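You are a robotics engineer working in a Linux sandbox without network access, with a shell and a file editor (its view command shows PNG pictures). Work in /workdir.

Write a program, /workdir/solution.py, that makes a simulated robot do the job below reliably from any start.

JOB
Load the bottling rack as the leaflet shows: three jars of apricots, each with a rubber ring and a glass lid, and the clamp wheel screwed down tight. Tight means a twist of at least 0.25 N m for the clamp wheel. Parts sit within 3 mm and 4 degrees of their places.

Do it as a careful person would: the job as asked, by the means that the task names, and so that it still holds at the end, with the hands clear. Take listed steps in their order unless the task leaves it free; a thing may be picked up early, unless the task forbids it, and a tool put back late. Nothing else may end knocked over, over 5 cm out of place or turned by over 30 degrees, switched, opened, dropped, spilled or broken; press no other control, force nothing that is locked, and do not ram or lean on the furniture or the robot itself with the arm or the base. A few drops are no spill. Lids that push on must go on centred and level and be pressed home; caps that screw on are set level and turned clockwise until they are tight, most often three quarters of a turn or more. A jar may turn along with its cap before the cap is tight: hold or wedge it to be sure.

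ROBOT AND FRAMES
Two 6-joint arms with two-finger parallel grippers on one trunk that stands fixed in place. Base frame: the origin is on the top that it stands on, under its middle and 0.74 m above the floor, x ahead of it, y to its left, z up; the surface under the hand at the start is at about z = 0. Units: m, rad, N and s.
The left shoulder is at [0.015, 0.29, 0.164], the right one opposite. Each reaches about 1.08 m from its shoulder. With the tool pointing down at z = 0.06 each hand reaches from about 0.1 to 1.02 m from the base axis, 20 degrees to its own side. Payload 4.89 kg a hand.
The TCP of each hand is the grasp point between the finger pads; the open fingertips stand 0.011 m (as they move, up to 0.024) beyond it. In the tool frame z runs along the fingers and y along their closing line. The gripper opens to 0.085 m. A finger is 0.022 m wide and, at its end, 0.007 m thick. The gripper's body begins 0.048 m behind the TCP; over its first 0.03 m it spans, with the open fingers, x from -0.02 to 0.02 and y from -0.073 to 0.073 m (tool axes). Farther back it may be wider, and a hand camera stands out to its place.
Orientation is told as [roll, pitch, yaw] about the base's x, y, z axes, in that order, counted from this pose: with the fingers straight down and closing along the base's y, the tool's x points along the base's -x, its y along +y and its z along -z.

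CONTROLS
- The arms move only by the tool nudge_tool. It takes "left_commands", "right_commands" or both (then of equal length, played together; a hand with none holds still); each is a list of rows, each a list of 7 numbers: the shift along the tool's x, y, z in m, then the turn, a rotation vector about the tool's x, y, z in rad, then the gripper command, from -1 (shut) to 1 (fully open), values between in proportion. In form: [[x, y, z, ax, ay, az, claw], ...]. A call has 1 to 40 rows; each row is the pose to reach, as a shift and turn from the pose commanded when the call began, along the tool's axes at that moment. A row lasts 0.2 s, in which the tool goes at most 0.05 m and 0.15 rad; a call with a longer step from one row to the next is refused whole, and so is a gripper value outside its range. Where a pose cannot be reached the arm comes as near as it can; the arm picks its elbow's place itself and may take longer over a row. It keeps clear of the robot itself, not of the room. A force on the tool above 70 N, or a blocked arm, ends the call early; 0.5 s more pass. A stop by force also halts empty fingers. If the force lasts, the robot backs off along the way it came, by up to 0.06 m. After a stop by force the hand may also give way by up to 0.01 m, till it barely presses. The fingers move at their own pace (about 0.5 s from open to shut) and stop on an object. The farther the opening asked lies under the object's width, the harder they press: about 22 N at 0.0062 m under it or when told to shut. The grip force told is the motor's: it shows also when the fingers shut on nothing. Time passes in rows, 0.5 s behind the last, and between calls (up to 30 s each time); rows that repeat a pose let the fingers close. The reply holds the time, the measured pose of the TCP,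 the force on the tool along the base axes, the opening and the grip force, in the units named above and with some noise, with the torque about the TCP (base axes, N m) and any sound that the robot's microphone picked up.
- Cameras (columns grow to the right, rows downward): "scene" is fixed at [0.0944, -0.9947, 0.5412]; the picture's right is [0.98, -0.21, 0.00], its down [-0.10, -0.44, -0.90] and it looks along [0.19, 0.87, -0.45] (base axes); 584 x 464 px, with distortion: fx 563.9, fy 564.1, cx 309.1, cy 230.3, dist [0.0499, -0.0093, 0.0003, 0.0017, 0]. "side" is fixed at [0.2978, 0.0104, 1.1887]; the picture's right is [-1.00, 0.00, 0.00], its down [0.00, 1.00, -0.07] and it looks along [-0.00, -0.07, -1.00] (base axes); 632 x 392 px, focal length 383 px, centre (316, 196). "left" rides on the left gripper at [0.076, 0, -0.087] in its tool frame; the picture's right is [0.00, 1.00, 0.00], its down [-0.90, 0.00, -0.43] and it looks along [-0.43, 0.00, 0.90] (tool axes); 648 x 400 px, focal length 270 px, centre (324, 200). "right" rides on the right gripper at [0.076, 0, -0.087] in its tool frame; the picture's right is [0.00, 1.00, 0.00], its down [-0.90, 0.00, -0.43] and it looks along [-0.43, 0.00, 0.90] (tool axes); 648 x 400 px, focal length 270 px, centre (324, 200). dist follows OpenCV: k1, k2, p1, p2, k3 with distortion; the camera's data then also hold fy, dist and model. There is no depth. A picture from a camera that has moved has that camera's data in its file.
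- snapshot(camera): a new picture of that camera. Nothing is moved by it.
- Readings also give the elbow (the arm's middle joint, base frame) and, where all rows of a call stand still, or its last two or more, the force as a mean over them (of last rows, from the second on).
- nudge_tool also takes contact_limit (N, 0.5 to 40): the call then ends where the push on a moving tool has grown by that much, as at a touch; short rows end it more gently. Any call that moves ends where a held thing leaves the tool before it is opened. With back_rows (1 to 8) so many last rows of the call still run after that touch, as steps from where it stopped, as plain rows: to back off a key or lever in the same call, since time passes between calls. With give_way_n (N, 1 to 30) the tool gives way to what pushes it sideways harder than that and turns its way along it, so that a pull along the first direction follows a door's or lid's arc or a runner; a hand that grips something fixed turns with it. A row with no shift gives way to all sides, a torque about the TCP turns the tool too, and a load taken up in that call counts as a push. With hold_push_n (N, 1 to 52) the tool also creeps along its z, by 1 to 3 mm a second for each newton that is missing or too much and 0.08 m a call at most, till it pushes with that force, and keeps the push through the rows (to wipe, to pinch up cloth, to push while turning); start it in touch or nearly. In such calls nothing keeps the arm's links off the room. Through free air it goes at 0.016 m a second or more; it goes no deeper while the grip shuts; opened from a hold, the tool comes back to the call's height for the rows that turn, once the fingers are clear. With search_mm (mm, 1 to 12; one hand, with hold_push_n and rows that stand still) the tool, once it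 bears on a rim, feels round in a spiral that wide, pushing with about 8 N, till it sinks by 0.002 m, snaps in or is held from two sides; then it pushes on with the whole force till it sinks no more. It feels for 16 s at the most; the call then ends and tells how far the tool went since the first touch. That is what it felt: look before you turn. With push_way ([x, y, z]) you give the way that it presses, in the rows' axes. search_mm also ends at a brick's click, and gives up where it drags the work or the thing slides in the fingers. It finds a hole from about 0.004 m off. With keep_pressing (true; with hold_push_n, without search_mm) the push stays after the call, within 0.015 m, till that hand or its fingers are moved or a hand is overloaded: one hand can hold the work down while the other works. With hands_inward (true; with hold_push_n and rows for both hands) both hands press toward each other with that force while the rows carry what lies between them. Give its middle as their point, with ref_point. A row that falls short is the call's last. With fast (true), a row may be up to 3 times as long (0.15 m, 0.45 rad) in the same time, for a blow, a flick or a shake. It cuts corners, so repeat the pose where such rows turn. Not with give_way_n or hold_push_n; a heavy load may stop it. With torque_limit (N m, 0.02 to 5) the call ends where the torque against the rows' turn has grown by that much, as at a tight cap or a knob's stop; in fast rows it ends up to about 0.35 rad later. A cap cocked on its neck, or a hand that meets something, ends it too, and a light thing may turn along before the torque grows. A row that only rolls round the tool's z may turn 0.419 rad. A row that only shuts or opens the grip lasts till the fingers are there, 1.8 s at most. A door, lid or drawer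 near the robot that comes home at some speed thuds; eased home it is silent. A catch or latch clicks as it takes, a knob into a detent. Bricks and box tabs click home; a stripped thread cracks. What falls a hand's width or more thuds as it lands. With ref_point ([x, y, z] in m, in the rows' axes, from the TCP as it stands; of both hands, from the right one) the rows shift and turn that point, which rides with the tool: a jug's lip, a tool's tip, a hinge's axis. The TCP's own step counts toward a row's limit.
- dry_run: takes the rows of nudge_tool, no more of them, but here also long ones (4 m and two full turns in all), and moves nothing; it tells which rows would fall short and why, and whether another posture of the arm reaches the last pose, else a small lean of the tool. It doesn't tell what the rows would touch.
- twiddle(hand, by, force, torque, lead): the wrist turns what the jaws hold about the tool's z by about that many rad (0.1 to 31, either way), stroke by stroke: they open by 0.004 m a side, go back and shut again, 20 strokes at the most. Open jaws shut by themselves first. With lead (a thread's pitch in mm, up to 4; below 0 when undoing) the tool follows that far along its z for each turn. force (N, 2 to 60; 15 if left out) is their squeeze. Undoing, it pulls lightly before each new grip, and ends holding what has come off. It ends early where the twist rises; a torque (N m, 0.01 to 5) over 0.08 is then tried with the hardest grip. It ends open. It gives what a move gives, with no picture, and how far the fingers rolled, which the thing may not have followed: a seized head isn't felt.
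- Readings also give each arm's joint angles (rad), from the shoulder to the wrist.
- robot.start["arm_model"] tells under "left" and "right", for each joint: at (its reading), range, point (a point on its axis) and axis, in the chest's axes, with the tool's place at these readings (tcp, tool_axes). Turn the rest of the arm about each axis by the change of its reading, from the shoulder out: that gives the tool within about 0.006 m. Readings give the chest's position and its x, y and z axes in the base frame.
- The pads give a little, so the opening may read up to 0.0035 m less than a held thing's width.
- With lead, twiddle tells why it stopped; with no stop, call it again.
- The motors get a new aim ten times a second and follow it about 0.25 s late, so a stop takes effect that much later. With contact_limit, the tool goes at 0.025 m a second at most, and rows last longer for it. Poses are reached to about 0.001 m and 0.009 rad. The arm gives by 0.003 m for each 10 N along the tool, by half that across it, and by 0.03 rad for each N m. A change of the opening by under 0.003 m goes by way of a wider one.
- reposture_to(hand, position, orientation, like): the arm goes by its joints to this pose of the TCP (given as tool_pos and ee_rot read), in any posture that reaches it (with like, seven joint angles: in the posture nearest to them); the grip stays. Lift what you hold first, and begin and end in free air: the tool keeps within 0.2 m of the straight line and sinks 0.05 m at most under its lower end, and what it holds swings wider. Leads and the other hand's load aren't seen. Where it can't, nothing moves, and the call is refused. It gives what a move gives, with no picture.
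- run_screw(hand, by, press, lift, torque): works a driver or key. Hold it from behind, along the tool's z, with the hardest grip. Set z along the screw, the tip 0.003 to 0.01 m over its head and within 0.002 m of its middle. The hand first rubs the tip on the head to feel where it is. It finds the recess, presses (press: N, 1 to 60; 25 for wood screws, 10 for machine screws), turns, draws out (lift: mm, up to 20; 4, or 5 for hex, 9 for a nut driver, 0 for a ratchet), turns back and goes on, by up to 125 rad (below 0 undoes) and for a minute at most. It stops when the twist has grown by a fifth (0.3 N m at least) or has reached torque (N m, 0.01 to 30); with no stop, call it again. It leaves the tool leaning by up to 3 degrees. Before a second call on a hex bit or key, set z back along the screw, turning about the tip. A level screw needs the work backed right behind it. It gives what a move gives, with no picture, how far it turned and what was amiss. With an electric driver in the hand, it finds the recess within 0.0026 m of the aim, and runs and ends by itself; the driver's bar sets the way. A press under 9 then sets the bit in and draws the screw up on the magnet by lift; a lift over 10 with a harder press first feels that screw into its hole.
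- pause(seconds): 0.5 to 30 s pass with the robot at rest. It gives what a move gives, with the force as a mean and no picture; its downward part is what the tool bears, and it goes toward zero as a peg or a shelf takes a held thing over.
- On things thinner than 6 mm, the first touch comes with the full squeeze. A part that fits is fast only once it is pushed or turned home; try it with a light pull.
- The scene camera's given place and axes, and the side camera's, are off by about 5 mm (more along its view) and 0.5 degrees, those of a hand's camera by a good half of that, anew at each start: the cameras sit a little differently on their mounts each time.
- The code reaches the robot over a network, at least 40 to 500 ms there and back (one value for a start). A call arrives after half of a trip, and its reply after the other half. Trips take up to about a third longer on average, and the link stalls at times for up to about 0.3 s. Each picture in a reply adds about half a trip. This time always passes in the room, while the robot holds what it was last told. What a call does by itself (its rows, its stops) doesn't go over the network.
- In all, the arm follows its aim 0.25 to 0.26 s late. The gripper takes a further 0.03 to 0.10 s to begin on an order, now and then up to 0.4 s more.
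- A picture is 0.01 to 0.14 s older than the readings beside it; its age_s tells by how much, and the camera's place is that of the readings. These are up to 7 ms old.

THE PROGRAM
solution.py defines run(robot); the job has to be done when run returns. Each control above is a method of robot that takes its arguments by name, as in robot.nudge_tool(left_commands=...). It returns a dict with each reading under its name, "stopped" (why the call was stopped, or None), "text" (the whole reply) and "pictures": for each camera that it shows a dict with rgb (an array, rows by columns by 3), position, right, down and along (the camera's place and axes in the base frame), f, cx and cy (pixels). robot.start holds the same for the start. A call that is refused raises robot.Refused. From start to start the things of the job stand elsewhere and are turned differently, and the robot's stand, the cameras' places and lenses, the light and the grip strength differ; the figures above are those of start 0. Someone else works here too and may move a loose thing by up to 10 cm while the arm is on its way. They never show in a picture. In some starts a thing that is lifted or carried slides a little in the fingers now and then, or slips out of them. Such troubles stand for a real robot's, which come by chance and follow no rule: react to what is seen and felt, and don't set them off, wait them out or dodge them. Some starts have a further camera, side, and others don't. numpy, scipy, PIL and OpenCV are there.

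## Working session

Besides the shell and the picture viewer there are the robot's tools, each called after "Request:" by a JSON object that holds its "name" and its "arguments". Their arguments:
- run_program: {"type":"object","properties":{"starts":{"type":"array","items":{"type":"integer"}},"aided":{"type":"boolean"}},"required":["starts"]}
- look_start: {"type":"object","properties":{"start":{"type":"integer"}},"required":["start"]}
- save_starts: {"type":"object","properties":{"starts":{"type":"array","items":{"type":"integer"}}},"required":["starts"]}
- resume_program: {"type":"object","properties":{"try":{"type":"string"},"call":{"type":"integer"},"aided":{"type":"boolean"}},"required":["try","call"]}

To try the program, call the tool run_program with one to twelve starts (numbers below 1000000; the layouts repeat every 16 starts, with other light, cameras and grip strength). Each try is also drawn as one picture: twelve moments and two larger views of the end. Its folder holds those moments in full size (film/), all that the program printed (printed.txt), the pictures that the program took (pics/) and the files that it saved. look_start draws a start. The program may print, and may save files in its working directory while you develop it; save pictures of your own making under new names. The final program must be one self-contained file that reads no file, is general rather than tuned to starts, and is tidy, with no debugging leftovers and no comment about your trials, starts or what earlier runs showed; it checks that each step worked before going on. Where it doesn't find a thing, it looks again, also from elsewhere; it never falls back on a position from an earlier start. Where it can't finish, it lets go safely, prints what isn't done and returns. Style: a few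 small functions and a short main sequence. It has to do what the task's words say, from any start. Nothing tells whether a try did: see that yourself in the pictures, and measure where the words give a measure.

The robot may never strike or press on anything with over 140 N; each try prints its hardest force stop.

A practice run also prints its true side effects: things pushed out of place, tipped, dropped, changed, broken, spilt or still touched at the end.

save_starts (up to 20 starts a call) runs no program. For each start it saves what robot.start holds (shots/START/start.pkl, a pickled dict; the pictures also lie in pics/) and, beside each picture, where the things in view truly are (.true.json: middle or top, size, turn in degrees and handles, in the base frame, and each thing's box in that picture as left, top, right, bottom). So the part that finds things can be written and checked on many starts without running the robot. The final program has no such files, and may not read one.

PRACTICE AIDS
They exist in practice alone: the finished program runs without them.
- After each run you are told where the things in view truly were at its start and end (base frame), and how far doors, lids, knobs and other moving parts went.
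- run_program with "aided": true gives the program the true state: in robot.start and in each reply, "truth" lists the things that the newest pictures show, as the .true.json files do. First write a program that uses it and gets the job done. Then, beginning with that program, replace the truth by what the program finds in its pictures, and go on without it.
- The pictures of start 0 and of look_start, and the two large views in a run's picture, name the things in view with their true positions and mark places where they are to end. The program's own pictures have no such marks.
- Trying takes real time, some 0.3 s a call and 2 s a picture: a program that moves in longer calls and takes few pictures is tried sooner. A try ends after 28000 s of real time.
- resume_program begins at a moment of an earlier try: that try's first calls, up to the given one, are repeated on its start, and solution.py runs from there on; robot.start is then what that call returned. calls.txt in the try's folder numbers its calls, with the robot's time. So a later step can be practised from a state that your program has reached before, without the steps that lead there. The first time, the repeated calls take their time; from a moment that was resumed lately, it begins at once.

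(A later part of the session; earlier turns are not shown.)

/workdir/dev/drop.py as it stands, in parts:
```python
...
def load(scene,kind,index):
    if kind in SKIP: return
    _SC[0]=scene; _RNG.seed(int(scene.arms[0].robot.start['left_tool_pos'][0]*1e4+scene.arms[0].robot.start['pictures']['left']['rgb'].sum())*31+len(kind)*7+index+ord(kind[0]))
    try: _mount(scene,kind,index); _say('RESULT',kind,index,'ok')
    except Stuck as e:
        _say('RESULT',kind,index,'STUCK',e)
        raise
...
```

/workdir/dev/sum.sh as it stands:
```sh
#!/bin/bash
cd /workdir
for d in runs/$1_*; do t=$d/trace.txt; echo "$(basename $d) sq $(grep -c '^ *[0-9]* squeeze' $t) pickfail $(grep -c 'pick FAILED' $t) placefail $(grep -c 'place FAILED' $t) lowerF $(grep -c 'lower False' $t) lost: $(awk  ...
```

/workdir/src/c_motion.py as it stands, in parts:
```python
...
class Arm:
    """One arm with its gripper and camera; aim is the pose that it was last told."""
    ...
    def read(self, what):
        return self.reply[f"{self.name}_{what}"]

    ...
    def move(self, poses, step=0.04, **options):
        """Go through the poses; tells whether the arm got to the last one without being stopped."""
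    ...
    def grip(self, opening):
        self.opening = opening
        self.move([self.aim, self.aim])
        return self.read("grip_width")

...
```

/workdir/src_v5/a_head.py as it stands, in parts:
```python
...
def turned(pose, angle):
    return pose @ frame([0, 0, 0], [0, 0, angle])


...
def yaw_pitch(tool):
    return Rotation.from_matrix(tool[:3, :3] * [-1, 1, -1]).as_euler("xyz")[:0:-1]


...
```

Request:
{"name": "run_program", "arguments": {"starts": [14,30,46,12,13,15,23,25,19,4,3,5], "aided": true}}

```text
start 14: the program ran to its end; ended at 781 s after 382 calls; force stops 0; side effects: none; picture: runs/023_start14/film.png
truly, at the start (base frame, m): iron jar stand middle [0.264, -0.018, 0.05], turned 5.0 degrees; jar of apricots middle [0.208, 0.22, 0.034], turned 139.0 degrees; rubber ring middle [0.234, -0.216, 0.019], turned -113.0 degrees; glass lid middle [0.43, -0.118, 0.007], turned 42.0 degrees; jar of apricots middle [0.301, 0.336, 0.034], turned 129.0 degrees; rubber ring middle [0.201, -0.295, 0.019], turned -113.0 degrees; glass lid middle [0.434, 0.117, 0.007], turned 39.0 degrees; jar of apricots middle [0.095, 0.295, 0.034], turned 173.0 degrees; rubber ring middle [0.168, -0.373, 0.019], turned -113.0 degrees; glass lid middle [0.347, -0.428, 0.007], turned -32.0 degrees; clamp wheel middle [0.49, 0.253, 0.018], turned -174.0 degrees; leaflet middle [0.635, -0.109, 0.133], turned -88.0 degrees
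truly, at the end (base frame, m): iron jar stand middle [0.263, -0.018, 0.05], turned 5.0 degrees; jar of apricots middle [0.31, -0.04, 0.04], turned 84.0 degrees; rubber ring middle [0.31, -0.04, 0.067], turned -77.0 degrees; glass lid middle [0.26, 0.033, 0.076], turned -165.0 degrees; jar of apricots middle [0.259, 0.034, 0.04], turned 149.0 degrees; rubber ring middle [0.26, 0.034, 0.067], turned 25.0 degrees; glass lid middle [0.31, -0.041, 0.076], turned 27.0 degrees; jar of apricots middle [0.22, -0.047, 0.04], turned 150.0 degrees; rubber ring middle [0.22, -0.047, 0.067], turned 105.0 degrees; glass lid middle [0.22, -0.048, 0.076], turned 46.0 degrees; clamp wheel middle [0.263, -0.018, 0.101], turned 140.0 degrees; ring rest middle [0.202, -0.295, 0.009], turned -113.0 degrees
The rack is loaded, and the wheel is tight at 0.49 N m.

start 30: the program ran to its end; ended at 792 s after 372 calls; force stops 0; side effects: none; picture: runs/023_start30/film.png
truly, at the start (base frame, m): iron jar stand middle [0.264, -0.018, 0.05], turned 5.0 degrees; jar of apricots middle [0.208, 0.22, 0.034], turned 139.0 degrees; rubber ring middle [0.234, -0.216, 0.019], turned -113.0 degrees; glass lid middle [0.43, -0.118, 0.007], turned 42.0 degrees; jar of apricots middle [0.301, 0.336, 0.034], turned 129.0 degrees; rubber ring middle [0.201, -0.295, 0.019], turned -113.0 degrees; glass lid middle [0.434, 0.117, 0.007], turned 39.0 degrees; jar of apricots middle [0.095, 0.295, 0.034], turned 173.0 degrees; rubber ring middle [0.168, -0.373, 0.019], turned -113.0 degrees; glass lid middle [0.347, -0.428, 0.007], turned -32.0 degrees; clamp wheel middle [0.49, 0.253, 0.018], turned -174.0 degrees; leaflet middle [0.635, -0.109, 0.133], turned -88.0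 degrees
truly, at the end (base frame, m): iron jar stand middle [0.263, -0.019, 0.05], turned 5.0 degrees; jar of apricots middle [0.309, -0.042, 0.04], turned 86.0 degrees; rubber ring middle [0.309, -0.043, 0.067], turned -84.0 degrees; glass lid middle [0.26, 0.032, 0.076], turned -165.0 degrees; jar of apricots middle [0.258, 0.032, 0.04], turned 145.0 degrees; rubber ring middle [0.259, 0.032, 0.067], turned 43.0 degrees; glass lid middle [0.309, -0.043, 0.076], turned 27.0 degrees; jar of apricots middle [0.22, -0.047, 0.04], turned 144.0 degrees; rubber ring middle [0.22, -0.048, 0.067], turned 107.0 degrees; glass lid middle [0.22, -0.048, 0.076], turned 45.0 degrees; clamp wheel middle [0.263, -0.019, 0.101], turned 140.0 degrees; ring rest middle [0.201, -0.295, 0.009], turned -113.0 degrees
The rack is loaded, and the wheel is tight at 0.49 N m.

start 46: the program ran to its end; ended at 819 s after 376 calls; force stops 0; side effects: none; picture: runs/023_start46/film.png
truly, at the start (base frame, m): iron jar stand middle [0.264, -0.018, 0.05], turned 5.0 degrees; jar of apricots middle [0.208, 0.22, 0.034], turned 139.0 degrees; rubber ring middle [0.234, -0.216, 0.019], turned -113.0 degrees; glass lid middle [0.43, -0.118, 0.007], turned 42.0 degrees; jar of apricots middle [0.301, 0.336, 0.034], turned 129.0 degrees; rubber ring middle [0.201, -0.295, 0.019], turned -113.0 degrees; glass lid middle [0.434, 0.117, 0.007], turned 39.0 degrees; jar of apricots middle [0.095, 0.295, 0.034], turned 173.0 degrees; rubber ring middle [0.168, -0.373, 0.019], turned -113.0 degrees; glass lid middle [0.347, -0.428, 0.007], turned -32.0 degrees; clamp wheel middle [0.49, 0.253, 0.018], turned -174.0 degrees; leaflet middle [0.635, -0.109, 0.133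], turned -88.0 degrees
truly, at the end (base frame, m): iron jar stand middle [0.264, -0.018, 0.05], turned 4.0 degrees; jar of apricots middle [0.31, -0.041, 0.04], turned 84.0 degrees; rubber ring middle [0.31, -0.041, 0.067], turned -76.0 degrees; glass lid middle [0.26, 0.034, 0.076], turned -164.0 degrees; jar of apricots middle [0.26, 0.033, 0.04], turned 149.0 degrees; rubber ring middle [0.26, 0.034, 0.067], turned 43.0 degrees; glass lid middle [0.31, -0.041, 0.076], turned 28.0 degrees; jar of apricots middle [0.221, -0.049, 0.04], turned 142.0 degrees; rubber ring middle [0.221, -0.049, 0.067], turned 107.0 degrees; glass lid middle [0.221, -0.05, 0.076], turned 48.0 degrees; clamp wheel middle [0.264, -0.018, 0.101], turned 122.0 degrees; ring rest middle [0.201, -0.295, 0.009], turned -113.0 degrees
The rack is loaded, and the wheel is tight at 0.45 N m.

start 12: the program ran to its end; ended at 746 s after 352 calls; force stops 0; side effects: none; picture: runs/023_start12/film.png
truly, at the start (base frame, m): iron jar stand middle [0.261, -0.032, 0.05], turned 85.0 degrees; jar of apricots middle [0.448, -0.06, 0.034], turned 22.0 degrees; rubber ring middle [0.261, -0.197, 0.019], turned -94.0 degrees; glass lid middle [0.11, -0.176, 0.007], turned -145.0 degrees; jar of apricots middle [0.15, 0.179, 0.034], turned -132.0 degrees; rubber ring middle [0.255, -0.282, 0.019], turned -94.0 degrees; glass lid middle [0.415, -0.359, 0.007], turned -11.0 degrees; jar of apricots middle [0.151, 0.325, 0.034], turned -30.0 degrees; rubber ring middle [0.25, -0.367, 0.019], turned -94.0 degrees; glass lid middle [0.387, -0.442, 0.007], turned 4.0 degrees; clamp wheel middle [0.387, 0.212, 0.018], turned -107.0 degrees; leaflet middle [0.613, -0.107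, 0.133], turned -94.0 degrees; ring rest middle [0.255, -0.282, 0.009], turned -94.0 degrees
truly, at the end (base frame, m): iron jar stand middle [0.258, -0.034, 0.05], turned 84.0 degrees; jar of apricots middle [0.289, 0.008, 0.04], turned 46.0 degrees; rubber ring middle [0.289, 0.007, 0.067], turned -105.0 degrees; glass lid middle [0.289, 0.008, 0.076], turned -31.0 degrees; jar of apricots middle [0.206, -0.029, 0.04], turned -47.0 degrees; rubber ring middle [0.206, -0.03, 0.067], turned 154.0 degrees; glass lid middle [0.206, -0.03, 0.076], turned -123.0 degrees; jar of apricots middle [0.28, -0.081, 0.04], turned -80.0 degrees; rubber ring middle [0.28, -0.082, 0.067], turned -85.0 degrees; glass lid middle [0.28, -0.08, 0.076], turned -17.0 degrees; clamp wheel middle [0.258, -0.034, 0.101], turned -133.0 degrees; ring rest middle [0.255, -0.282, 0.009], turned -94.0 degrees; leaflet middle [0.613, -0.107, 0.133], turned -94.0 degrees
The rack is loaded, and the wheel is tight at 0.45 N m.

start 13: the program ran to its end; ended at 742 s after 367 calls; force stops 0; side effects: none; picture: runs/023_start13/film.png
truly, at the start (base frame, m): iron jar stand middle [0.324, 0.082, 0.05], turned -97.0 degrees; jar of apricots middle [0.482, 0.457, 0.034], turned -134.0 degrees; rubber ring middle [0.237, -0.077, 0.019], turned -90.0 degrees; glass lid middle [0.147, 0.072, 0.007], turned 125.0 degrees; jar of apricots middle [0.177, 0.238, 0.034], turned 94.0 degrees; rubber ring middle [0.237, -0.162, 0.019], turned -90.0 degrees; glass lid middle [0.414, -0.374, 0.007], turned -100.0 degrees; jar of apricots middle [0.23, 0.418, 0.034], turned -95.0 degrees; rubber ring middle [0.236, -0.247, 0.019], turned -90.0 degrees; glass lid middle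 [0.36, -0.218, 0.007], turned -60.0 degrees; clamp wheel middle [0.353, 0.271, 0.018], turned 76.0 degrees; leaflet middle [0.549, 0.168, 0.133], turned -90.0 degrees; ring rest middle [0.237, -0.162, 0.009], turned -90.0 degrees
truly, at the end (base frame, m): iron jar stand middle [0.324, 0.082, 0.05], turned -97.0 degrees; jar of apricots middle [0.305, 0.129, 0.04], turned -71.0 degrees; rubber ring middle [0.375, 0.074, 0.067], turned -138.0 degrees; glass lid middle [0.376, 0.074, 0.076], turned 163.0 degrees; jar of apricots middle [0.376, 0.075, 0.04], turned 42.0 degrees; rubber ring middle [0.305, 0.129, 0.067], turned -64.0 degrees; glass lid middle [0.292, 0.039, 0.076], turned -29.0 degrees; jar of apricots middle [0.292, 0.039, 0.04], turned -117.0 degrees; rubber ring middle [0.292, 0.039, 0.067], turned -142.0 degrees; glass lid middle [0.306, 0.128, 0.076], turned 96.0 degrees; clamp wheel middle [0.324, 0.082, 0.101], turned 30.0 degrees; leaflet middle [0.549, 0.168, 0.133], turned -90.0 degrees; ring rest middle [0.237, -0.162, 0.009], turned -90.0 degrees
The rack is loaded, and the wheel is tight at 0.53 N m.

start 15: the program ran to its end; ended at 912 s after 410 calls; force stops 0; side effects: none; picture: runs/023_start15/film.png
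truly, at the start (base frame, m): iron jar stand middle [0.252, -0.076, 0.05], turned 139.0 degrees; jar of apricots middle [0.206, 0.141, 0.034], turned 125.0 degrees; rubber ring middle [0.296, -0.332, 0.019], turned -85.0 degrees; glass lid middle [0.111, -0.304, 0.007], turned -175.0 degrees; jar of apricots middle [0.095, 0.146, 0.034], turned -27.0 degrees; rubber ring middle [0.303, -0.417, 0.019], turned -85.0 degrees; glass lid middle [0.51, -0.415, 0.007], turned 136.0 degrees; jar of apricots middle [0.146, 0.32, 0.034], turned -173.0 degrees; rubber ring middle [0.31, -0.501, 0.019], turned -85.0 degrees; glass lid middle [0.42, -0.275, 0.007], turned 11.0 degrees; clamp wheel middle [0.356, 0.151, 0.018], turned 115.0 degrees; leaflet middle [0.609, -0.026, 0.133], turned -94.0 degrees; ring rest middle [0.303, -0.417, 0.009], turned -85.0 degrees
truly, at the end (base frame, m): iron jar stand middle [0.252, -0.075, 0.05], turned 139.0 degrees; jar of apricots middle [0.235, -0.025, 0.04], turned -95.0 degrees; rubber ring middle [0.304, -0.085, 0.067], turned -47.0 degrees; glass lid middle [0.218, -0.113, 0.076], turned 24.0 degrees; jar of apricots middle [0.303, -0.084, 0.04], turned -23.0 degrees; rubber ring middle [0.235, -0.026, 0.067], turned 80.0 degrees; glass lid middle [0.235, -0.026, 0.076], turned -115.0 degrees; jar of apricots middle [0.219, -0.114, 0.04], turned 56.0 degrees; rubber ring middle [0.219, -0.113, 0.067], turned -142.0 degrees; glass lid middle [0.303, -0.084, 0.076], turned 15.0 degrees; clamp wheel middle [0.252, -0.075, 0.101], turned 85.0 degrees; leaflet middle [0.609, -0.026, 0.133], turned -94.0 degrees
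The rack is loaded, and the wheel is tight at 0.45 N m.

start 23: the program ran to its end; ended at 735 s after 367 calls; force stops 0; side effects: none; picture: runs/023_start23/film.png
truly, at the start (base frame, m): iron jar stand middle [0.291, -0.034, 0.05], turned -87.0 degrees; jar of apricots middle [0.255, 0.155, 0.034], turned 64.0 degrees; rubber ring middle [0.261, -0.215, 0.019], turned -86.0 degrees; glass lid middle [0.457, -0.036, 0.007], turned 24.0 degrees; jar of apricots middle [0.386, 0.351, 0.034], turned -90.0 degrees; rubber ring middle [0.268, -0.3, 0.019], turned -86.0 degrees; glass lid middle [0.459, -0.225, 0.007], turned 175.0 degrees; jar of apricots middle [0.237, 0.237, 0.034], turned 92.0 degrees; rubber ring middle [0.274, -0.385, 0.019], turned -86.0 degrees; glass lid middle [0.178, -0.427, 0.007], turned -84.0 degrees; clamp wheel middle [0.437, 0.174, 0.018], turned 171.0 degrees; leaflet middle [0.647, 0.051, 0.133], turned -94.0 degrees
truly, at the end (base frame, m): iron jar stand middle [0.291, -0.032, 0.05], turned -87.0 degrees; jar of apricots middle [0.342, -0.031, 0.04], turned 22.0 degrees; rubber ring middle [0.342, -0.031, 0.067], turned -123.0 degrees; glass lid middle [0.341, -0.031, 0.076], turned 57.0 degrees; jar of apricots middle [0.268, -0.079, 0.04], turned 108.0 degrees; rubber ring middle [0.263, 0.011, 0.067], turned -61.0 degrees; glass lid middle [0.262, 0.01, 0.076], turned 178.0 degrees; jar of apricots middle [0.262, 0.011, 0.04], turned 140.0 degrees; rubber ring middle [0.268, -0.078, 0.067], turned -117.0 degrees; glass lid middle [0.267, -0.078, 0.076], turned 177.0 degrees; clamp wheel middle [0.291, -0.032, 0.101], turned 127.0 degrees; ring rest middle [0.268, -0.3, 0.009], turned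 -86.0 degrees; leaflet middle [0.647, 0.051, 0.133], turned -94.0 degrees
The rack is loaded, and the wheel is tight at 0.45 N m.

start 25: the program ran to its end; ended at 845 s after 383 calls; force stops 0; side effects: none; picture: runs/023_start25/film.png
truly, at the start (base frame, m): iron jar stand middle [0.275, -0.018, 0.05], turned -91.0 degrees; jar of apricots middle [0.15, 0.184, 0.034], turned 81.0 degrees; rubber ring middle [0.224, -0.177, 0.019], turned -101.0 degrees; glass lid middle [0.282, -0.479, 0.007], turned 9.0 degrees; jar of apricots middle [0.399, 0.394, 0.034], turned 90.0 degrees; rubber ring middle [0.208, -0.261, 0.019], turned -101.0 degrees; glass lid middle [0.33, -0.346, 0.007], turned -60.0 degrees; jar of apricots middle [0.264, 0.379, 0.034], turned 83.0 degrees; rubber ring middle [0.192, -0.344, 0.019], turned -101.0 degrees; glass lid middle [0.421, -0.204, 0.007], turned -130.0 degrees; clamp wheel middle [0.339, 0.223, 0.018], turned 105.0 degrees; leaflet middle [0.577, 0.081, 0.133], turned -95.0 degrees
truly, at the end (base frame, m): iron jar stand middle [0.274, -0.018, 0.05], turned -92.0 degrees; jar of apricots middle [0.25, 0.027, 0.04], turned 110.0 degrees; rubber ring middle [0.327, -0.019, 0.067], turned -130.0 degrees; glass lid middle [0.246, -0.062, 0.076], turned -39.0 degrees; jar of apricots middle [0.327, -0.019, 0.04], turned 44.0 degrees; rubber ring middle [0.251, 0.027, 0.067], turned -82.0 degrees; glass lid middle [0.251, 0.028, 0.076], turned -48.0 degrees; jar of apricots middle [0.246, -0.063, 0.04], turned 66.0 degrees; rubber ring middle [0.246, -0.062, 0.067], turned -78.0 degrees; glass lid middle [0.327, -0.02, 0.076], turned -103.0 degrees; clamp wheel middle [0.274, -0.018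, 0.101], turned 70.0 degrees; leaflet middle [0.577, 0.081, 0.133], turned -95.0 degrees; ring rest middle [0.208, -0.261, 0.009], turned -101.0 degrees
The rack is loaded, and the wheel is tight at 0.37 N m.

start 19: the program ran to its end; ended at 947 s after 440 calls; force stops 0; side effects: none; picture: runs/023_start19/film.png
truly, at the start (base frame, m): iron jar stand middle [0.259, 0.197, 0.05], turned 11.0 degrees; jar of apricots middle [0.064, 0.558, 0.034], turned -1.0 degrees; rubber ring middle [0.263, 0.02, 0.019], turned -97.0 degrees; glass lid middle [0.366, -0.086, 0.007], turned 178.0 degrees; jar of apricots middle [0.229, 0.397, 0.034], turned 61.0 degrees; rubber ring middle [0.253, -0.065, 0.019], turned -97.0 degrees; glass lid middle [0.446, -0.244, 0.007], turned 37.0 degrees; jar of apricots middle [0.223, 0.641, 0.034], turned 12.0 degrees; rubber ring middle [0.243, -0.149, 0.019], turned -97.0 degrees; glass lid middle [0.424, -0.007, 0.007], turned -98.0 degrees; clamp wheel middle [0.391, 0.403, 0.018], turned -180.0 degrees; leaflet middle [0.632, 0.145, 0.133], turned -94.0 degrees
truly, at the end (base frame, m): iron jar stand middle [0.258, 0.198, 0.05], turned 11.0 degrees; jar of apricots middle [0.219, 0.165, 0.04], turned 174.0 degrees; rubber ring middle [0.307, 0.182, 0.067], turned -54.0 degrees; glass lid middle [0.307, 0.182, 0.076], turned 144.0 degrees; jar of apricots middle [0.247, 0.249, 0.04], turned 89.0 degrees; rubber ring middle [0.218, 0.165, 0.067], turned 71.0 degrees; glass lid middle [0.247, 0.248, 0.076], turned 124.0 degrees; jar of apricots middle [0.307, 0.181, 0.04], turned -98.0 degrees; rubber ring middle [0.248, 0.249, 0.067], turned -56.0 degrees; glass lid middle [0.219, 0.164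, 0.076], turned 78.0 degrees; clamp wheel middle [0.258, 0.198, 0.101], turned 124.0 degrees; ring rest middle [0.253, -0.065, 0.009], turned -97.0 degrees; leaflet middle [0.632, 0.145, 0.133], turned -94.0 degrees
The rack is loaded, and the wheel is tight at 0.59 N m.

start 4: the program ran to its end; ended at 827 s after 368 calls; force stops 0; side effects: none; picture: runs/023_start4/film.png
truly, at the start (base frame, m): iron jar stand middle [0.216, 0.086, 0.05], turned -74.0 degrees; jar of apricots middle [0.348, -0.183, 0.034], turned -96.0 degrees; rubber ring middle [0.221, -0.176, 0.019], turned -91.0 degrees; glass lid middle [0.126, -0.249, 0.007], turned 101.0 degrees; jar of apricots middle [0.128, 0.278, 0.034], turned 119.0 degrees; rubber ring middle [0.219, -0.261, 0.019], turned -91.0 degrees; glass lid middle [0.377, 0.023, 0.007], turned 6.0 degrees; jar of apricots middle [0.263, 0.346, 0.034], turned 126.0 degrees; rubber ring middle [0.218, -0.346, 0.019], turned -91.0 degrees; glass lid middle [0.348, -0.466, 0.007], turned 35.0 degrees; clamp wheel middle [0.522, 0.26, 0.018], turned 55.0 degrees; leaflet middle [0.572, -0.063, 0.133], turned -97.0 degrees
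truly, at the end (base frame, m): iron jar stand middle [0.216, 0.084, 0.05], turned -74.0 degrees; jar of apricots middle [0.265, 0.098, 0.04], turned -50.0 degrees; rubber ring middle [0.266, 0.098, 0.067], turned -119.0 degrees; glass lid middle [0.178, 0.12, 0.076], turned 102.0 degrees; jar of apricots middle [0.179, 0.12, 0.04], turned 166.0 degrees; rubber ring middle [0.179, 0.119, 0.067], turned -64.0 degrees; glass lid middle [0.265, 0.098, 0.076], turned 36.0 degrees; jar of apricots middle [0.205, 0.033, 0.04], turned -18.0 degrees; rubber ring middle [0.205, 0.033, 0.067], turned -115.0 degrees; glass lid middle [0.205, 0.033, 0.076], turned -25.0 degrees; clamp wheel middle [0.216, 0.084, 0.101], turned 29.0 degrees
The rack is loaded, and the wheel is tight at 0.57 N m.

start 3: the program ran to its end; ended at 898 s after 384 calls; force stops 0; side effects: none; picture: runs/023_start3/film.png
truly, at the start (base frame, m): iron jar stand middle [0.259, 0.197, 0.05], turned 11.0 degrees; jar of apricots middle [0.064, 0.558, 0.034], turned -1.0 degrees; rubber ring middle [0.263, 0.02, 0.019], turned -97.0 degrees; glass lid middle [0.366, -0.086, 0.007], turned 178.0 degrees; jar of apricots middle [0.229, 0.397, 0.034], turned 61.0 degrees; rubber ring middle [0.253, -0.065, 0.019], turned -97.0 degrees; glass lid middle [0.446, -0.244, 0.007], turned 37.0 degrees; jar of apricots middle [0.223, 0.641, 0.034], turned 12.0 degrees; rubber ring middle [0.243, -0.149, 0.019], turned -97.0 degrees; glass lid middle [0.424, -0.007, 0.007], turned -98.0 degrees; clamp wheel middle [0.391, 0.403, 0.018], turned -180.0 degrees; leaflet middle [0.632, 0.145, 0.133], turned -94.0 degrees; ring rest middle [0.253, -0.065, 0.009], turned -97.0 degrees
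truly, at the end (base frame, m): iron jar stand middle [0.258, 0.198, 0.05], turned 11.0 degrees; jar of apricots middle [0.218, 0.163, 0.04], turned 172.0 degrees; rubber ring middle [0.307, 0.182, 0.067], turned -51.0 degrees; glass lid middle [0.307, 0.182, 0.076], turned 148.0 degrees; jar of apricots middle [0.247, 0.249, 0.04], turned 102.0 degrees; rubber ring middle [0.218, 0.164, 0.067], turned 58.0 degrees; glass lid middle [0.247, 0.25, 0.076], turned 129.0 degrees; jar of apricots middle [0.308, 0.182, 0.04], turned -97.0 degrees; rubber ring middle [0.246, 0.25, 0.067], turned -65.0 degrees; glass lid middle [0.219, 0.164, 0.076], turned 78.0 degrees; clamp wheel middle [0.258, 0.198, 0.101], turned 125.0 degrees; ring rest middle [0.253, -0.065, 0.009], turned -97.0 degrees; leaflet middle [0.632, 0.145, 0.133], turned -94.0 degrees
The rack is loaded, and the wheel is tight at 0.57 N m.

start 5: the program ran to its end; ended at 734 s after 357 calls; force stops 0; side effects: none; picture: runs/023_start5/film.png
truly, at the start (base frame, m): iron jar stand middle [0.305, 0.0, 0.05], turned -90.0 degrees; jar of apricots middle [0.187, 0.299, 0.034], turned -69.0 degrees; rubber ring middle [0.352, -0.206, 0.019], turned -68.0 degrees; glass lid middle [0.437, 0.051, 0.007], turned -89.0 degrees; jar of apricots middle [0.141, -0.002, 0.034], turned -83.0 degrees; rubber ring middle [0.384, -0.285, 0.019], turned -68.0 degrees; glass lid middle [0.205, -0.135, 0.007], turned 2.0 degrees; jar of apricots middle [0.475, 0.234, 0.034], turned 15.0 degrees; rubber ring middle [0.416, -0.364, 0.019], turned -68.0 degrees; glass lid middle [0.094, -0.232, 0.007], turned 58.0 degrees; clamp wheel middle [0.326, 0.227, 0.018], turned -95.0 degrees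; leaflet middle [0.644, 0.014, 0.133], turned -90.0 degrees; ring rest middle [0.384, -0.285, 0.009], turned -68.0 degrees
truly, at the end (base frame, m): iron jar stand middle [0.304, 0.002, 0.05], turned -90.0 degrees; jar of apricots middle [0.356, 0.001, 0.04], turned -114.0 degrees; rubber ring middle [0.278, -0.044, 0.067], turned -119.0 degrees; glass lid middle [0.28, 0.047, 0.076], turned 31.0 degrees; jar of apricots middle [0.278, -0.044, 0.04], turned 22.0 degrees; rubber ring middle [0.28, 0.046, 0.067], turned 79.0 degrees; glass lid middle [0.356, 0.0, 0.076], turned -29.0 degrees; jar of apricots middle [0.279, 0.046, 0.04], turned 76.0 degrees; rubber ring middle [0.356, 0.001, 0.067], turned -10.0 degrees; glass lid middle [0.277, -0.045, 0.076], turned 43.0 degrees; clamp wheel middle [0.304, 0.002, 0.101], turned -151.0 degrees; leaflet middle [0.644, 0.014, 0.133], turned -90.0 degrees; ring rest middle [0.384, -0.285, 0.009], turned -68.0 degrees
The rack is loaded, and the wheel is tight at 0.47 N m.
```

```bash
cd /workdir && dev/sum.sh 023 && grep -n "turn_tight\|tighten\|run_down" runs/023_start25/trace.txt | cut -c1-150 | awk 'NR<=40' ; grep -n twiddle runs/023_start25/calls.txt | tail -3 | cut -c1-300; ls runs/023_start25
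```

```text
023_start12 sq 0 pickfail 3 placefail 0 lowerF 0 lost:  search: wheel0  | maxF 5 | The rack is loaded, and the wheel is tight at 0.45
023_start13 sq 0 pickfail 0 placefail 0 lowerF 0 lost:  search: jar1  | maxF 5 | The rack is loaded, and the wheel is tight at 0.53
023_start14 sq 0 pickfail 0 placefail 0 lowerF 0 lost:  search: jar2 wheel0  | maxF 3 | The rack is loaded, and the wheel is tight at 0.49
023_start15 sq 1 pickfail 1 placefail 0 lowerF 0 lost:  search:  | maxF 3 | The rack is loaded, and the wheel is tight at 0.45
023_start19 sq 0 pickfail 1 placefail 1 lowerF 1 lost:  search: lid1 wheel0  | maxF 32 | The rack is loaded, and the wheel is tight at 0.59
023_start23 sq 0 pickfail 1 placefail 0 lowerF 1 lost:  search: jar2 lid2  | maxF 7 | The rack is loaded, and the wheel is tight at 0.45
023_start25 sq 0 pickfail 1 placefail 0 lowerF 0 lost:  search:  | maxF 4 | The rack is loaded, and the wheel is tight at 0.37
023_start3 sq 0 pickfail 0 placefail 0 lowerF 0 lost:  search:  | maxF 2 | The rack is loaded, and the wheel is tight at 0.57
023_start30 sq 0 pickfail 2 placefail 0 lowerF 0 lost:  search:  | maxF 3 | The rack is loaded, and the wheel is tight at 0.49
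023_start4 sq 0 pickfail 0 placefail 0 lowerF 0 lost:  search: jar1 lid2 wheel0  | maxF 7 | The rack is loaded, and the wheel is tight at 0.57
023_start46 sq 0 pickfail 1 placefail 0 lowerF 0 lost:  search:  | maxF 6 | The rack is loaded, and the wheel is tight at 0.45
023_start5 sq 0 pickfail 0 placefail 0 lowerF 0 lost:  search:  | maxF 7 | The rack is loaded, and the wheel is tight at 0.47
132:  631   [43] tighten wheel q 0.38 at 275.0 -17.7 87.7 d 0.5 -0.3 0.0 tilt 0.0 | err -0.0 0.3 -0.3 ttilt 0
133:  805   move turn_tight right at 274.9 -17.6 123.5 off -0.1 0.1 -0.1 F [-0.2, 0.7, -0.3] Tz 0.29 w 0.0358  
134:  806   move turn_tight right at 275.0 -17.6 123.4 off 0.1 0.1 -0.2 F [0.4, -0.1, 0.2] Tz 0.29 w 0.0358  
135:  808   move turn_tight right at 274.8 -17.8 123.4 off -0.2 -0.2 -0.1 F [0.9, 0.9, 0.6] Tz 0.21 w 0.0354  
136:  809   move turn_tight right at 274.8 -17.8 123.4 off -0.1 -0.1 -0.1 F [0.6, -1.3, 0.3] Tz 0.26 w 0.0354  
137:  810   move turn_tight right at 274.9 -17.8 123.5 off 0.0 -0.1 0.1 F [1.0, -1.3, 0.3] Tz 0.24 w 0.0354  
138:  812   move turn_tight right at 275.0 -17.8 123.5 off 0.1 -0.0 0.0 F [0.9, 1.0, -0.7] Tz 0.37 w 0.0354  
139:  814   move turn_tight right at 274.8 -17.9 123.5 off -0.1 -0.1 0.0 F [0.3, 0.0, 0.7] Tz 0.33 w 0.0354  
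140:  815   move turn_tight right at 274.8 -17.9 123.4 off -0.1 -0.1 -0.1 F [0.3, 0.2, 0.7] Tz 0.3 w 0.0354  
141:  816   move turn_tight right at 274.2 -18.1 123.4 off -0.7 -0.3 -0.1 F [-1.2, 0.1, -1.9] Tz 0.34 w 0.0361  
142:  818   move turn_tight right at 275.1 -17.9 123.5 off 0.6 0.1 0.1 F [1.6, -1.0, -0.7] Tz 0.18 w 0.0361  
143:  819   move turn_tight right at 275.0 -17.9 123.5 off 0.2 0.0 0.0 F [0.5, 0.3, -4.3] Tz 0.27 w 0.0356  
144:  820   move turn_tight right at 275.2 -17.9 123.7 off 0.3 0.0 0.2 F [1.9, 0.2, 0.1] Tz 0.2 w 0.0356  
145:  822   move turn_tight right at 275.1 -18.0 123.7 off 0.1 -0.1 0.1 F [1.5, -0.1, -0.7] Tz 0.34 w 0.0356  
146:  823   move turn_tight right at 274.7 -18.1 123.7 off -0.3 -0.2 0.1 F [1.7, 0.5, -0.2] Tz 0.36 w 0.0356  
147:  824   move turn_tight right at 274.5 -18.2 123.4 off -0.4 -0.2 -0.2 F [-1.1, 0.2, 0.1] Tz 0.29 w 0.0362  
148:  826   move turn_tight right at 274.9 -18.2 123.4 off 0.2 -0.1 -0.1 F [1.5, -0.2, -0.8] Tz 0.26 w 0.0362  
149:  827   move turn_tight right at 274.7 -18.2 123.4 off -0.1 -0.1 -0.1 F [1.6, -3.3, 0.1] Tz 0.22 w 0.0362  
150:  828   move turn_tight right at 274.6 -18.2 123.5 off -0.2 -0.0 0.0 F [0.7, 0.2, 0.6] Tz 0.2 w 0.0358  
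151:  830   move turn_tight right at 274.7 -18.2 123.6 off -0.0 -0.0 0.1 F [0.3, -0.6, 0.0] Tz 0.28 w 0.0358  
152:  831   move turn_tight right at 274.7 -18.3 123.6 off -0.0 -0.1 0.1 F [-0.3, -0.2, 0.6] Tz 0.35 w 0.0358  
153:  832   move turn_tight right at 275.0 -18.2 123.6 off 0.3 0.0 0.1 F [2.0, -3.6, -0.3] Tz 0.34 w 0.0358  
154:  834   move turn_tight right at 274.5 -18.1 123.5 off -0.3 0.1 -0.1 F [-0.4, -4.0, -0.8] Tz 0.29 w 0.036  
155:  835   move turn_tight right at 274.2 -18.2 123.5 off -0.5 -0.0 -0.0 F [-1.3, -0.7, -0.8] Tz 0.26 w 0.036  
156:  836   move turn_tight right at 274.2 -18.2 123.5 off -0.3 -0.0 -0.0 F [0.5, 0.3, -0.9] Tz 0.21 w 0.0354  
157:  842   [44] tighten wheel q 0.49 at 273.9 -18.2 83.8 d -1.1 -0.5 0.1 tilt 0.0 | err -0.1 -0.2 0.8 ttilt 0
347:347 767.4 s twiddle
349:349 786.9 s twiddle
351:351 800.7 s twiddle
calls.txt
film
film.png
log.pkl
pics
printed.txt
solution.py
trace.txt
```

```bash
cd /workdir && for d in runs/023_*; do echo $(basename $d) $(grep "move turn_tight" $d/trace.txt | sed 's/.*Tz \([-0-9.]*\).*/\1/' | tr '\n' ' '); done
```

```text
023_start12 0.32 0.45
023_start13 0.37 0.33 0.2 0.25 0.36 0.53
023_start14 0.3 0.49
023_start15 -0.03 -0.1 0.0 0.17 0.45
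023_start19 0.35 0.2 0.42 0.3 0.25 0.26 0.12 0.29 0.25 0.24 0.59
023_start23 0.16 0.37 0.45
023_start25 0.29 0.29 0.21 0.26 0.24 0.37 0.33 0.3 0.34 0.18 0.27 0.2 0.34 0.36 0.29 0.26 0.22 0.2 0.28 0.35 0.34 0.29 0.26 0.21
023_start3 0.35 0.42 0.38 0.57
023_start30 0.32 0.49
023_start4 0.41 0.23 0.57
023_start46 0.25 0.31 0.41 0.38 0.33 0.22 0.29 0.22 0.41 0.37 0.38 0.32 0.38 0.24 0.19 0.37 0.45
023_start5 0.21 0.32 0.42 0.3 0.36 0.25 0.25 0.35 0.34 0.41 0.37 0.36 0.33 0.23 0.33 0.47
```

```bash
cd /workdir && sed -n 335,360p runs/023_start25/calls.txt | cut -c1-200; python - <<'EOF'
import pickle
L=pickle.load(open('runs/023_start25/log.pkl','rb'))
for l in L[-2:]:
    print([t for t in l['truth'] if t['name']=='clamp wheel'])
EOF
```

```text
335 652.2 s twiddle
336 653.8 s nudge_tool
337 671.0 s twiddle
338 672.6 s nudge_tool
339 690.2 s twiddle
340 691.9 s nudge_tool
341 709.4 s twiddle
342 711.0 s nudge_tool
343 728.8 s twiddle
344 730.4 s nudge_tool
345 747.9 s twiddle
346 749.5 s nudge_tool
347 767.4 s twiddle
348 769.0 s nudge_tool
349 786.9 s twiddle
350 788.5 s nudge_tool
351 800.7 s twiddle
352 802.0 s nudge_tool
353 803.6 s nudge_tool
354 804.9 s nudge_tool
355 806.2 s nudge_tool
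356 807.6 s nudge_tool
357 808.9 s nudge_tool
358 810.2 s nudge_tool
359 811.5 s nudge_tool
360 813.6 s nudge_tool
[{'name': 'clamp wheel', 'centre': [0.275, -0.018, 0.106], 'size': [0.118, 0.118, 0.036], 'yaw': 88.0, 'tilt': 0, 'foot_top_z': [0.088, 0.124]}]
[{'name': 'clamp wheel', 'centre': [0.274, -0.018, 0.101], 'size': [0.118, 0.118, 0.036], 'yaw': 70.0, 'tilt': 0, 'foot_top_z': [0.083, 0.119]}]
```

```bash
cd /workdir && cat src/a_head.py src/b_vision.py src/c_motion.py src/d_job.py > solution.py && cat >> solution.py <<'EOF'


def run(robot):
    arm = Arm.__new__(Arm); arm.robot, arm.name, arm.reply, arm.opening = robot, "right", robot.start, 0.052
    arm.aim = arm.pose
    def say(tag):
        s = robot.snapshot(camera="right")
        tr = {t['name']: t for t in s['truth']}
        p = robot.pause(seconds=1.0)
        print(tag, 'Tz', arm.read('ft_torque')[2], 'mean', p['right_ft_torque'][2], 'w', arm.read('grip_width'), 'Ff', arm.read('finger_force'), 'yaw %.1f' % np.degrees(yaw_pitch(arm.pose)[0]), 'wheel', tr.get('clamp wheel', {}).get('yaw'), 'stand', tr.get('iron jar stand', {}).get('yaw'))
    print(robot.start['text'][-600:])
    say('start')
    arm.grip(0); say('grip')
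    for k in range(12):
        arm.move([turned(arm.aim, 0.05), turned(arm.aim, 0.05)]); say(k)
    arm.grip(0.052); say('open')
    for tq in (0.4, 0.6):
        arm.reply = robot.twiddle(hand="right", by=1.0, force=60, torque=tq, lead=1.25); arm.aim = arm.pose
        print(arm.reply['stopped'], [l for l in arm.reply['text'].split('\n') if not l.startswith(('left', 'right', 'chest'))]); say('tw')
EOF
```

```text
(no output)
```

Request:
{"name": "resume_program", "arguments": {"try": "023_start25", "call": 351, "aided": true}}

```text
start 25: the program ran to its end; ended at 878 s after 50 calls; force stops 0; side effects: none; picture: runs/024_start25/film.png
truly, at the start (base frame, m): iron jar stand middle [0.275, -0.018, 0.05], turned -91.0 degrees; jar of apricots middle [0.15, 0.184, 0.034], turned 81.0 degrees; rubber ring middle [0.224, -0.177, 0.019], turned -101.0 degrees; glass lid middle [0.282, -0.479, 0.007], turned 9.0 degrees; jar of apricots middle [0.399, 0.394, 0.034], turned 90.0 degrees; rubber ring middle [0.208, -0.261, 0.019], turned -101.0 degrees; glass lid middle [0.33, -0.346, 0.007], turned -60.0 degrees; jar of apricots middle [0.264, 0.379, 0.034], turned 83.0 degrees; rubber ring middle [0.192, -0.344, 0.019], turned -101.0 degrees; glass lid middle [0.421, -0.204, 0.007], turned -130.0 degrees; clamp wheel middle [0.339, 0.223, 0.018], turned 105.0 degrees; leaflet middle [0.577, 0.081, 0.133], turned -95.0 degrees
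truly, at the end (base frame, m): iron jar stand middle [0.274, -0.018, 0.05], turned -92.0 degrees; jar of apricots middle [0.25, 0.027, 0.04], turned 109.0 degrees; rubber ring middle [0.327, -0.02, 0.067], turned -130.0 degrees; glass lid middle [0.245, -0.062, 0.076], turned -39.0 degrees; jar of apricots middle [0.326, -0.019, 0.04], turned 44.0 degrees; rubber ring middle [0.25, 0.027, 0.067], turned -82.0 degrees; glass lid middle [0.251, 0.028, 0.076], turned -48.0 degrees; jar of apricots middle [0.246, -0.063, 0.04], turned 66.0 degrees; rubber ring middle [0.245, -0.062, 0.067], turned -78.0 degrees; glass lid middle [0.327, -0.02, 0.076], turned -103.0 degrees; clamp wheel middle [0.274, -0.018, 0.101], turned 70.0 degrees; ring rest middle [0.208, -0.261, 0.009], turned -101.0 degrees; leaflet middle [0.577, 0.081, 0.133], turned -95.0 degrees
, 1.548, 1.571, -1.504]
left_elbow: [0.1707, 0.3805, 0.5749]
right_tool_pos: [0.2754, -0.0177, 0.1236]
right_ee_rot: [0.0, -0.007, 0.586]
right_wrist_force: [0.5, 0.0, 0.3]
right_mean force: [-0.08, 0.1, -0.02]
right_ft_torque: [0.01, 0.03, -0.01]
right_grip_width: 0.0537
right_finger_force: 0.1
right_joint angles: [0.782, 0.031, 0.0, 2.149, 2.185, 1.571, 0.195]
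right_elbow: [0.0633, -0.4054, 0.59]
chest position: [0.0001, 0.0001, 0.1641]
chest axes: [[1.0, 0.0, 0.0], [0.0, 1.0, 0.0], [0.0, 0.0, 1.0]]
fingers rolled: 0.017
strokes: 2
stopped: the twist at the wrist rose to the torque asked for
start Tz -0.01 mean -0.01 w 0.0537 Ff 0.1 yaw 33.6 wheel 78.0 stand -91.0
grip Tz -0.16 mean 0.01 w 0.0357 Ff 22.2 yaw 33.6 wheel 78.0 stand -91.0
0 Tz 0.34 mean 0.05 w 0.0357 Ff 21.8 yaw 31.3 wheel 76.0 stand -91.0
1 Tz 0.31 mean 0.22 w 0.0357 Ff 21.7 yaw 28.6 wheel 75.0 stand -91.0
2 Tz 0.3 mean 0.1 w 0.0357 Ff 21.5 yaw 25.8 wheel 74.0 stand -91.0
3 Tz 0.19 mean 0.07 w 0.0357 Ff 21.9 yaw 22.9 wheel 74.0 stand -91.0
4 Tz 0.3 mean 0.23 w 0.036 Ff 22.0 yaw 19.9 wheel 73.0 stand -91.0
5 Tz 0.24 mean -0.05 w 0.036 Ff 21.5 yaw 17.2 wheel 73.0 stand -91.0
6 Tz 0.13 mean -0.09 w 0.0358 Ff 21.9 yaw 14.1 wheel 73.0 stand -91.0
7 Tz 0.22 mean 0.16 w 0.0358 Ff 22.0 yaw 11.1 wheel 73.0 stand -91.0
8 Tz 0.17 mean 0.0 w 0.0358 Ff 21.5 yaw 8.2 wheel 73.0 stand -92.0
9 Tz 0.43 mean 0.23 w 0.0358 Ff 21.9 yaw 5.6 wheel 72.0 stand -92.0
10 Tz 0.3 mean 0.23 w 0.0358 Ff 21.4 yaw 3.0 wheel 71.0 stand -92.0
11 Tz 0.29 mean 0.24 w 0.0359 Ff 21.8 yaw -0.2 wheel 71.0 stand -92.0
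open Tz -0.02 mean -0.01 w 0.052 Ff 0.1 yaw -0.8 wheel 71.0 stand -92.0
the twist at the wrist rose to the torque asked for ['time_s: 865.7', 'fingers rolled: 0.017', 'strokes: 2', 'stopped: the twist at the wrist rose to the torque asked for']
tw Tz 0.04 mean -0.03 w 0.0538 Ff 0.1 yaw -14.2 wheel 71.0 stand -92.0
None ['time_s: 876.1', 'fingers rolled: 0.995', 'strokes: 1']
tw Tz 0.0 mean -0.02 w 0.0538 Ff 0.0 yaw -71.8 wheel 70.0 stand -92.0
```

```bash
cd /workdir && for d in runs/01[4-8]_*; do [ -f $d/trace.txt ] && echo $(basename $d) $(grep "move tighten" $d/trace.txt | sed 's/.*Tz \([-0-9.]*\).*/\1/' | awk '{n++; if($1>m)m=$1} END{print n, m}'); done | awk 'NF==3' | sort -k3 -n | head -12; ls -d runs/* | sed 's/_start.*//' | uniq -c | tr '\n' ' '
```

```text
018_start25 24 0.4
017_start0 24 0.42
017_start12 6 0.43
017_start3 4 0.43
017_start9 8 0.43
018_start19 3 0.43
018_start21 3 0.43
017_start1 3 0.44
018_start24 4 0.44
018_start26 6 0.45
017_start2 1 0.46
018_start23 3 0.46
      1 runs/002       1 runs/003       1 runs/004       4 runs/005       1 runs/006       1 runs/007       1 runs/008       2 runs/010       6 runs/011       1 runs/012       6 runs/013       3 runs/014       2 runs/015       3 runs/016      12 runs/017      12 runs/018      10 runs/019       8 runs/020       6 runs/021       1 runs/022      12 runs/023       1 runs/024 
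```

```bash
cd /workdir && awk '/== lid 1/,/== lid 2/' runs/023_start19/trace.txt | cut -c1-190; echo; awk '/== jar 2/,/== ring 0/' runs/023_start23/trace.txt | cut -c1-190;  echo; grep -B3 "pick FAILED" runs/023_start12/trace.txt | cut -c1-190
```

```text
  570 == lid 1
  570 plan_pick right [ 0.42  0.42  0.02 -0.1   0.  ] at 446.0 -248.0 23.2
  575   [41] fit_loose lid q 0.74 at 446.8 -244.4 0.0 d -1.2 -0.4 0.0 tilt 0.0 | err 0.8 -0.4 0.0 ttilt 0
  590   [42] seize lid q 0.65 at 446.5 -244.0 0.0 d -0.3 0.5 0.0 tilt 0.0 | err 0.5 0.0 0.0 ttilt 0
  593   move lift_off right at 446.9 -246.1 55.5 off 0.1 -1.7 2.3 F [0.2, 0.2, 0.0] Tz 0.04 w 0.0543  
  593 pick held 0.0 -0.0 23.9 w 0.0543
  599 fit_held [43] q 0.71 d 0.0 0.0 -0.9 tilt 0.4
  599   [43] find_seat stand q 0.53 at 257.4 197.3 0.0 d -1.6 -0.2 0.0 tilt 0.0 | err -1.6 0.3 -0.0 ttilt 0
  599   [43] find_seat ring q 0.62 at 252.1 248.2 66.0 d -0.6 -3.5 0.0 tilt 0.0 | err 0.1 0.2 -4.5 ttilt 11
  602   move lower right at 250.0 248.9 106.8 off -2.2 0.7 -3.0 F [0.3, 0.4, -0.8] Tz -0.02 w 0.0543  
  607   move lower right at 253.4 247.5 100.2 off 1.2 -0.7 18.4 F [0.1, 0.0, 0.1] Tz 0.02 w 0.0543 the force on the tool changed by as much 
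  625   move lower right at 251.0 248.3 99.4 off -2.4 0.8 -0.8 F [1.6, -1.7, 7.9] Tz 0.02 w 0.0543  ['the right tool went since the first touch: [-0.0025, 0.0007, -0.0011]']
  625 lower False -1.2 0.1 5.6
  626   move place right at 250.6 248.0 115.7 off -0.6 -0.2 -3.8 F [0.3, -0.1, -0.9] Tz -0.01 w 0.0543  
  631   move travel right at 251.5 295.6 145.0 off -1.2 2.7 0.2 F [0.1, -0.1, -0.4] Tz 0.04 w 0.0543  
  631 fit_held [45] q 0.84 d 0.0 -0.0 0.9 tilt 0.1
  631   [45] find_seat stand q 0.52 at 256.9 196.8 0.0 d -1.0 -0.7 0.0 tilt 0.0 | err -2.1 -0.2 -0.0 ttilt 0
  631   [45] find_seat ring q 0.74 at 247.7 247.5 66.0 d -0.5 0.3 0.0 tilt 0.0 | err -1.3 0.5 -0.5 ttilt 0
  633   move lower right at 249.3 245.6 105.9 off 1.5 -1.9 -3.0 F [-0.1, -0.2, -2.2] Tz 0.02 w 0.0543  
  637   move lower right at 248.2 247.4 92.0 off 0.4 -0.1 11.1 F [0.3, 0.4, 0.9] Tz 0.01 w 0.0537 the force on the tool changed by as much 
  637 lower True 0.4 -0.1 -0.9
  650   move feel_top right at 247.0 248.3 104.5 off -0.7 0.8 7.8 F [0.0, -0.2, 0.8] Tz 0.0 w 0.0467 the force on the tool changed by as much 
  651 feel_top -0.2
  651 == lid 2

  165 == jar 2
  165 plan_pick right [0.84 1.17 0.05 0.04 0.  ] at 385.0 350.8 46.2
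  169   [16] fit_loose jar q 0.87 at 386.5 351.3 0.0 d -4.4 -0.2 0.0 tilt 0.0 | err 0.5 0.3 0.0 ttilt 0
  178   [17] seize jar q 0.72 at 386.4 351.2 0.0 d -0.0 0.0 0.0 tilt 0.0 | err 0.4 0.2 0.0 ttilt 0
  181 pick held 0.4 0.0 47.2 w 0.0536
  189 fit_held [18] q 0.55 d 0.0 -0.0 2.6 tilt 0.2
  189   [18] find_seat stand q 0.60 at 291.2 -33.5 0.0 d -0.4 0.5 0.0 tilt 0.0 | err 0.2 0.5 0.0 ttilt 0
  195   move lower right at 268.8 -80.2 64.2 off 0.7 0.2 25.6 F [-1.1, -0.1, -0.6] Tz 0.01 w 0.0536 the force on the tool changed by as much 
  199   move lower right at 268.3 -80.5 52.9 off -0.5 -0.3 -11.3 F [0.0, 0.0, -0.9] Tz -0.01 w 0.0536 it sank and bears again, or is held from ['the right tool went since the first touch: [-
  199 lower True 0.2 -0.1 2.3
  210   move feel_top right at 267.1 -82.2 87.2 off -0.8 -2.1 7.5 F [-0.5, -0.7, 1.7] Tz 0.01 w 0.0466 the force on the tool changed by as much 
  212 feel_top -0.5
  212 == ring 0

  121 == jar 1
  121 plan_pick right [0.6  1.41 0.05 0.12 0.  ] at 155.7 174.1 46.2
  124   [13] fit_loose jar q 0.07 at 149.3 189.6 0.0 d 13.3 10.2 0.0 tilt 0.0 | err 59.3 -15.4 0.0 ttilt 0
  124 pick FAILED
  124 plan_pick right [0.63 1.52 0.05 0.   0.  ] at 91.0 204.4 46.2
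  129   [14] fit_loose jar q 0.10 at 90.2 203.9 0.0 d -0.7 0.6 0.0 tilt 0.0 | err 20.2 -9.1 0.0 ttilt 0
  129 pick FAILED
--
  168 plan_pick right [0.75 1.45 0.05 1.09 0.  ] at 151.1 323.0 46.2
  173   [18] fit_loose jar q 0.63 at 150.8 325.5 0.0 d -5.3 -0.1 0.0 tilt 0.0 | err -0.2 0.5 0.0 ttilt 0
  181   move seize right at 151.1 326.0 85.5 off 0.3 0.5 39.3 F [0.4, -0.1, -0.1] Tz -0.01 w 0.0702  
  186 pick FAILED
```

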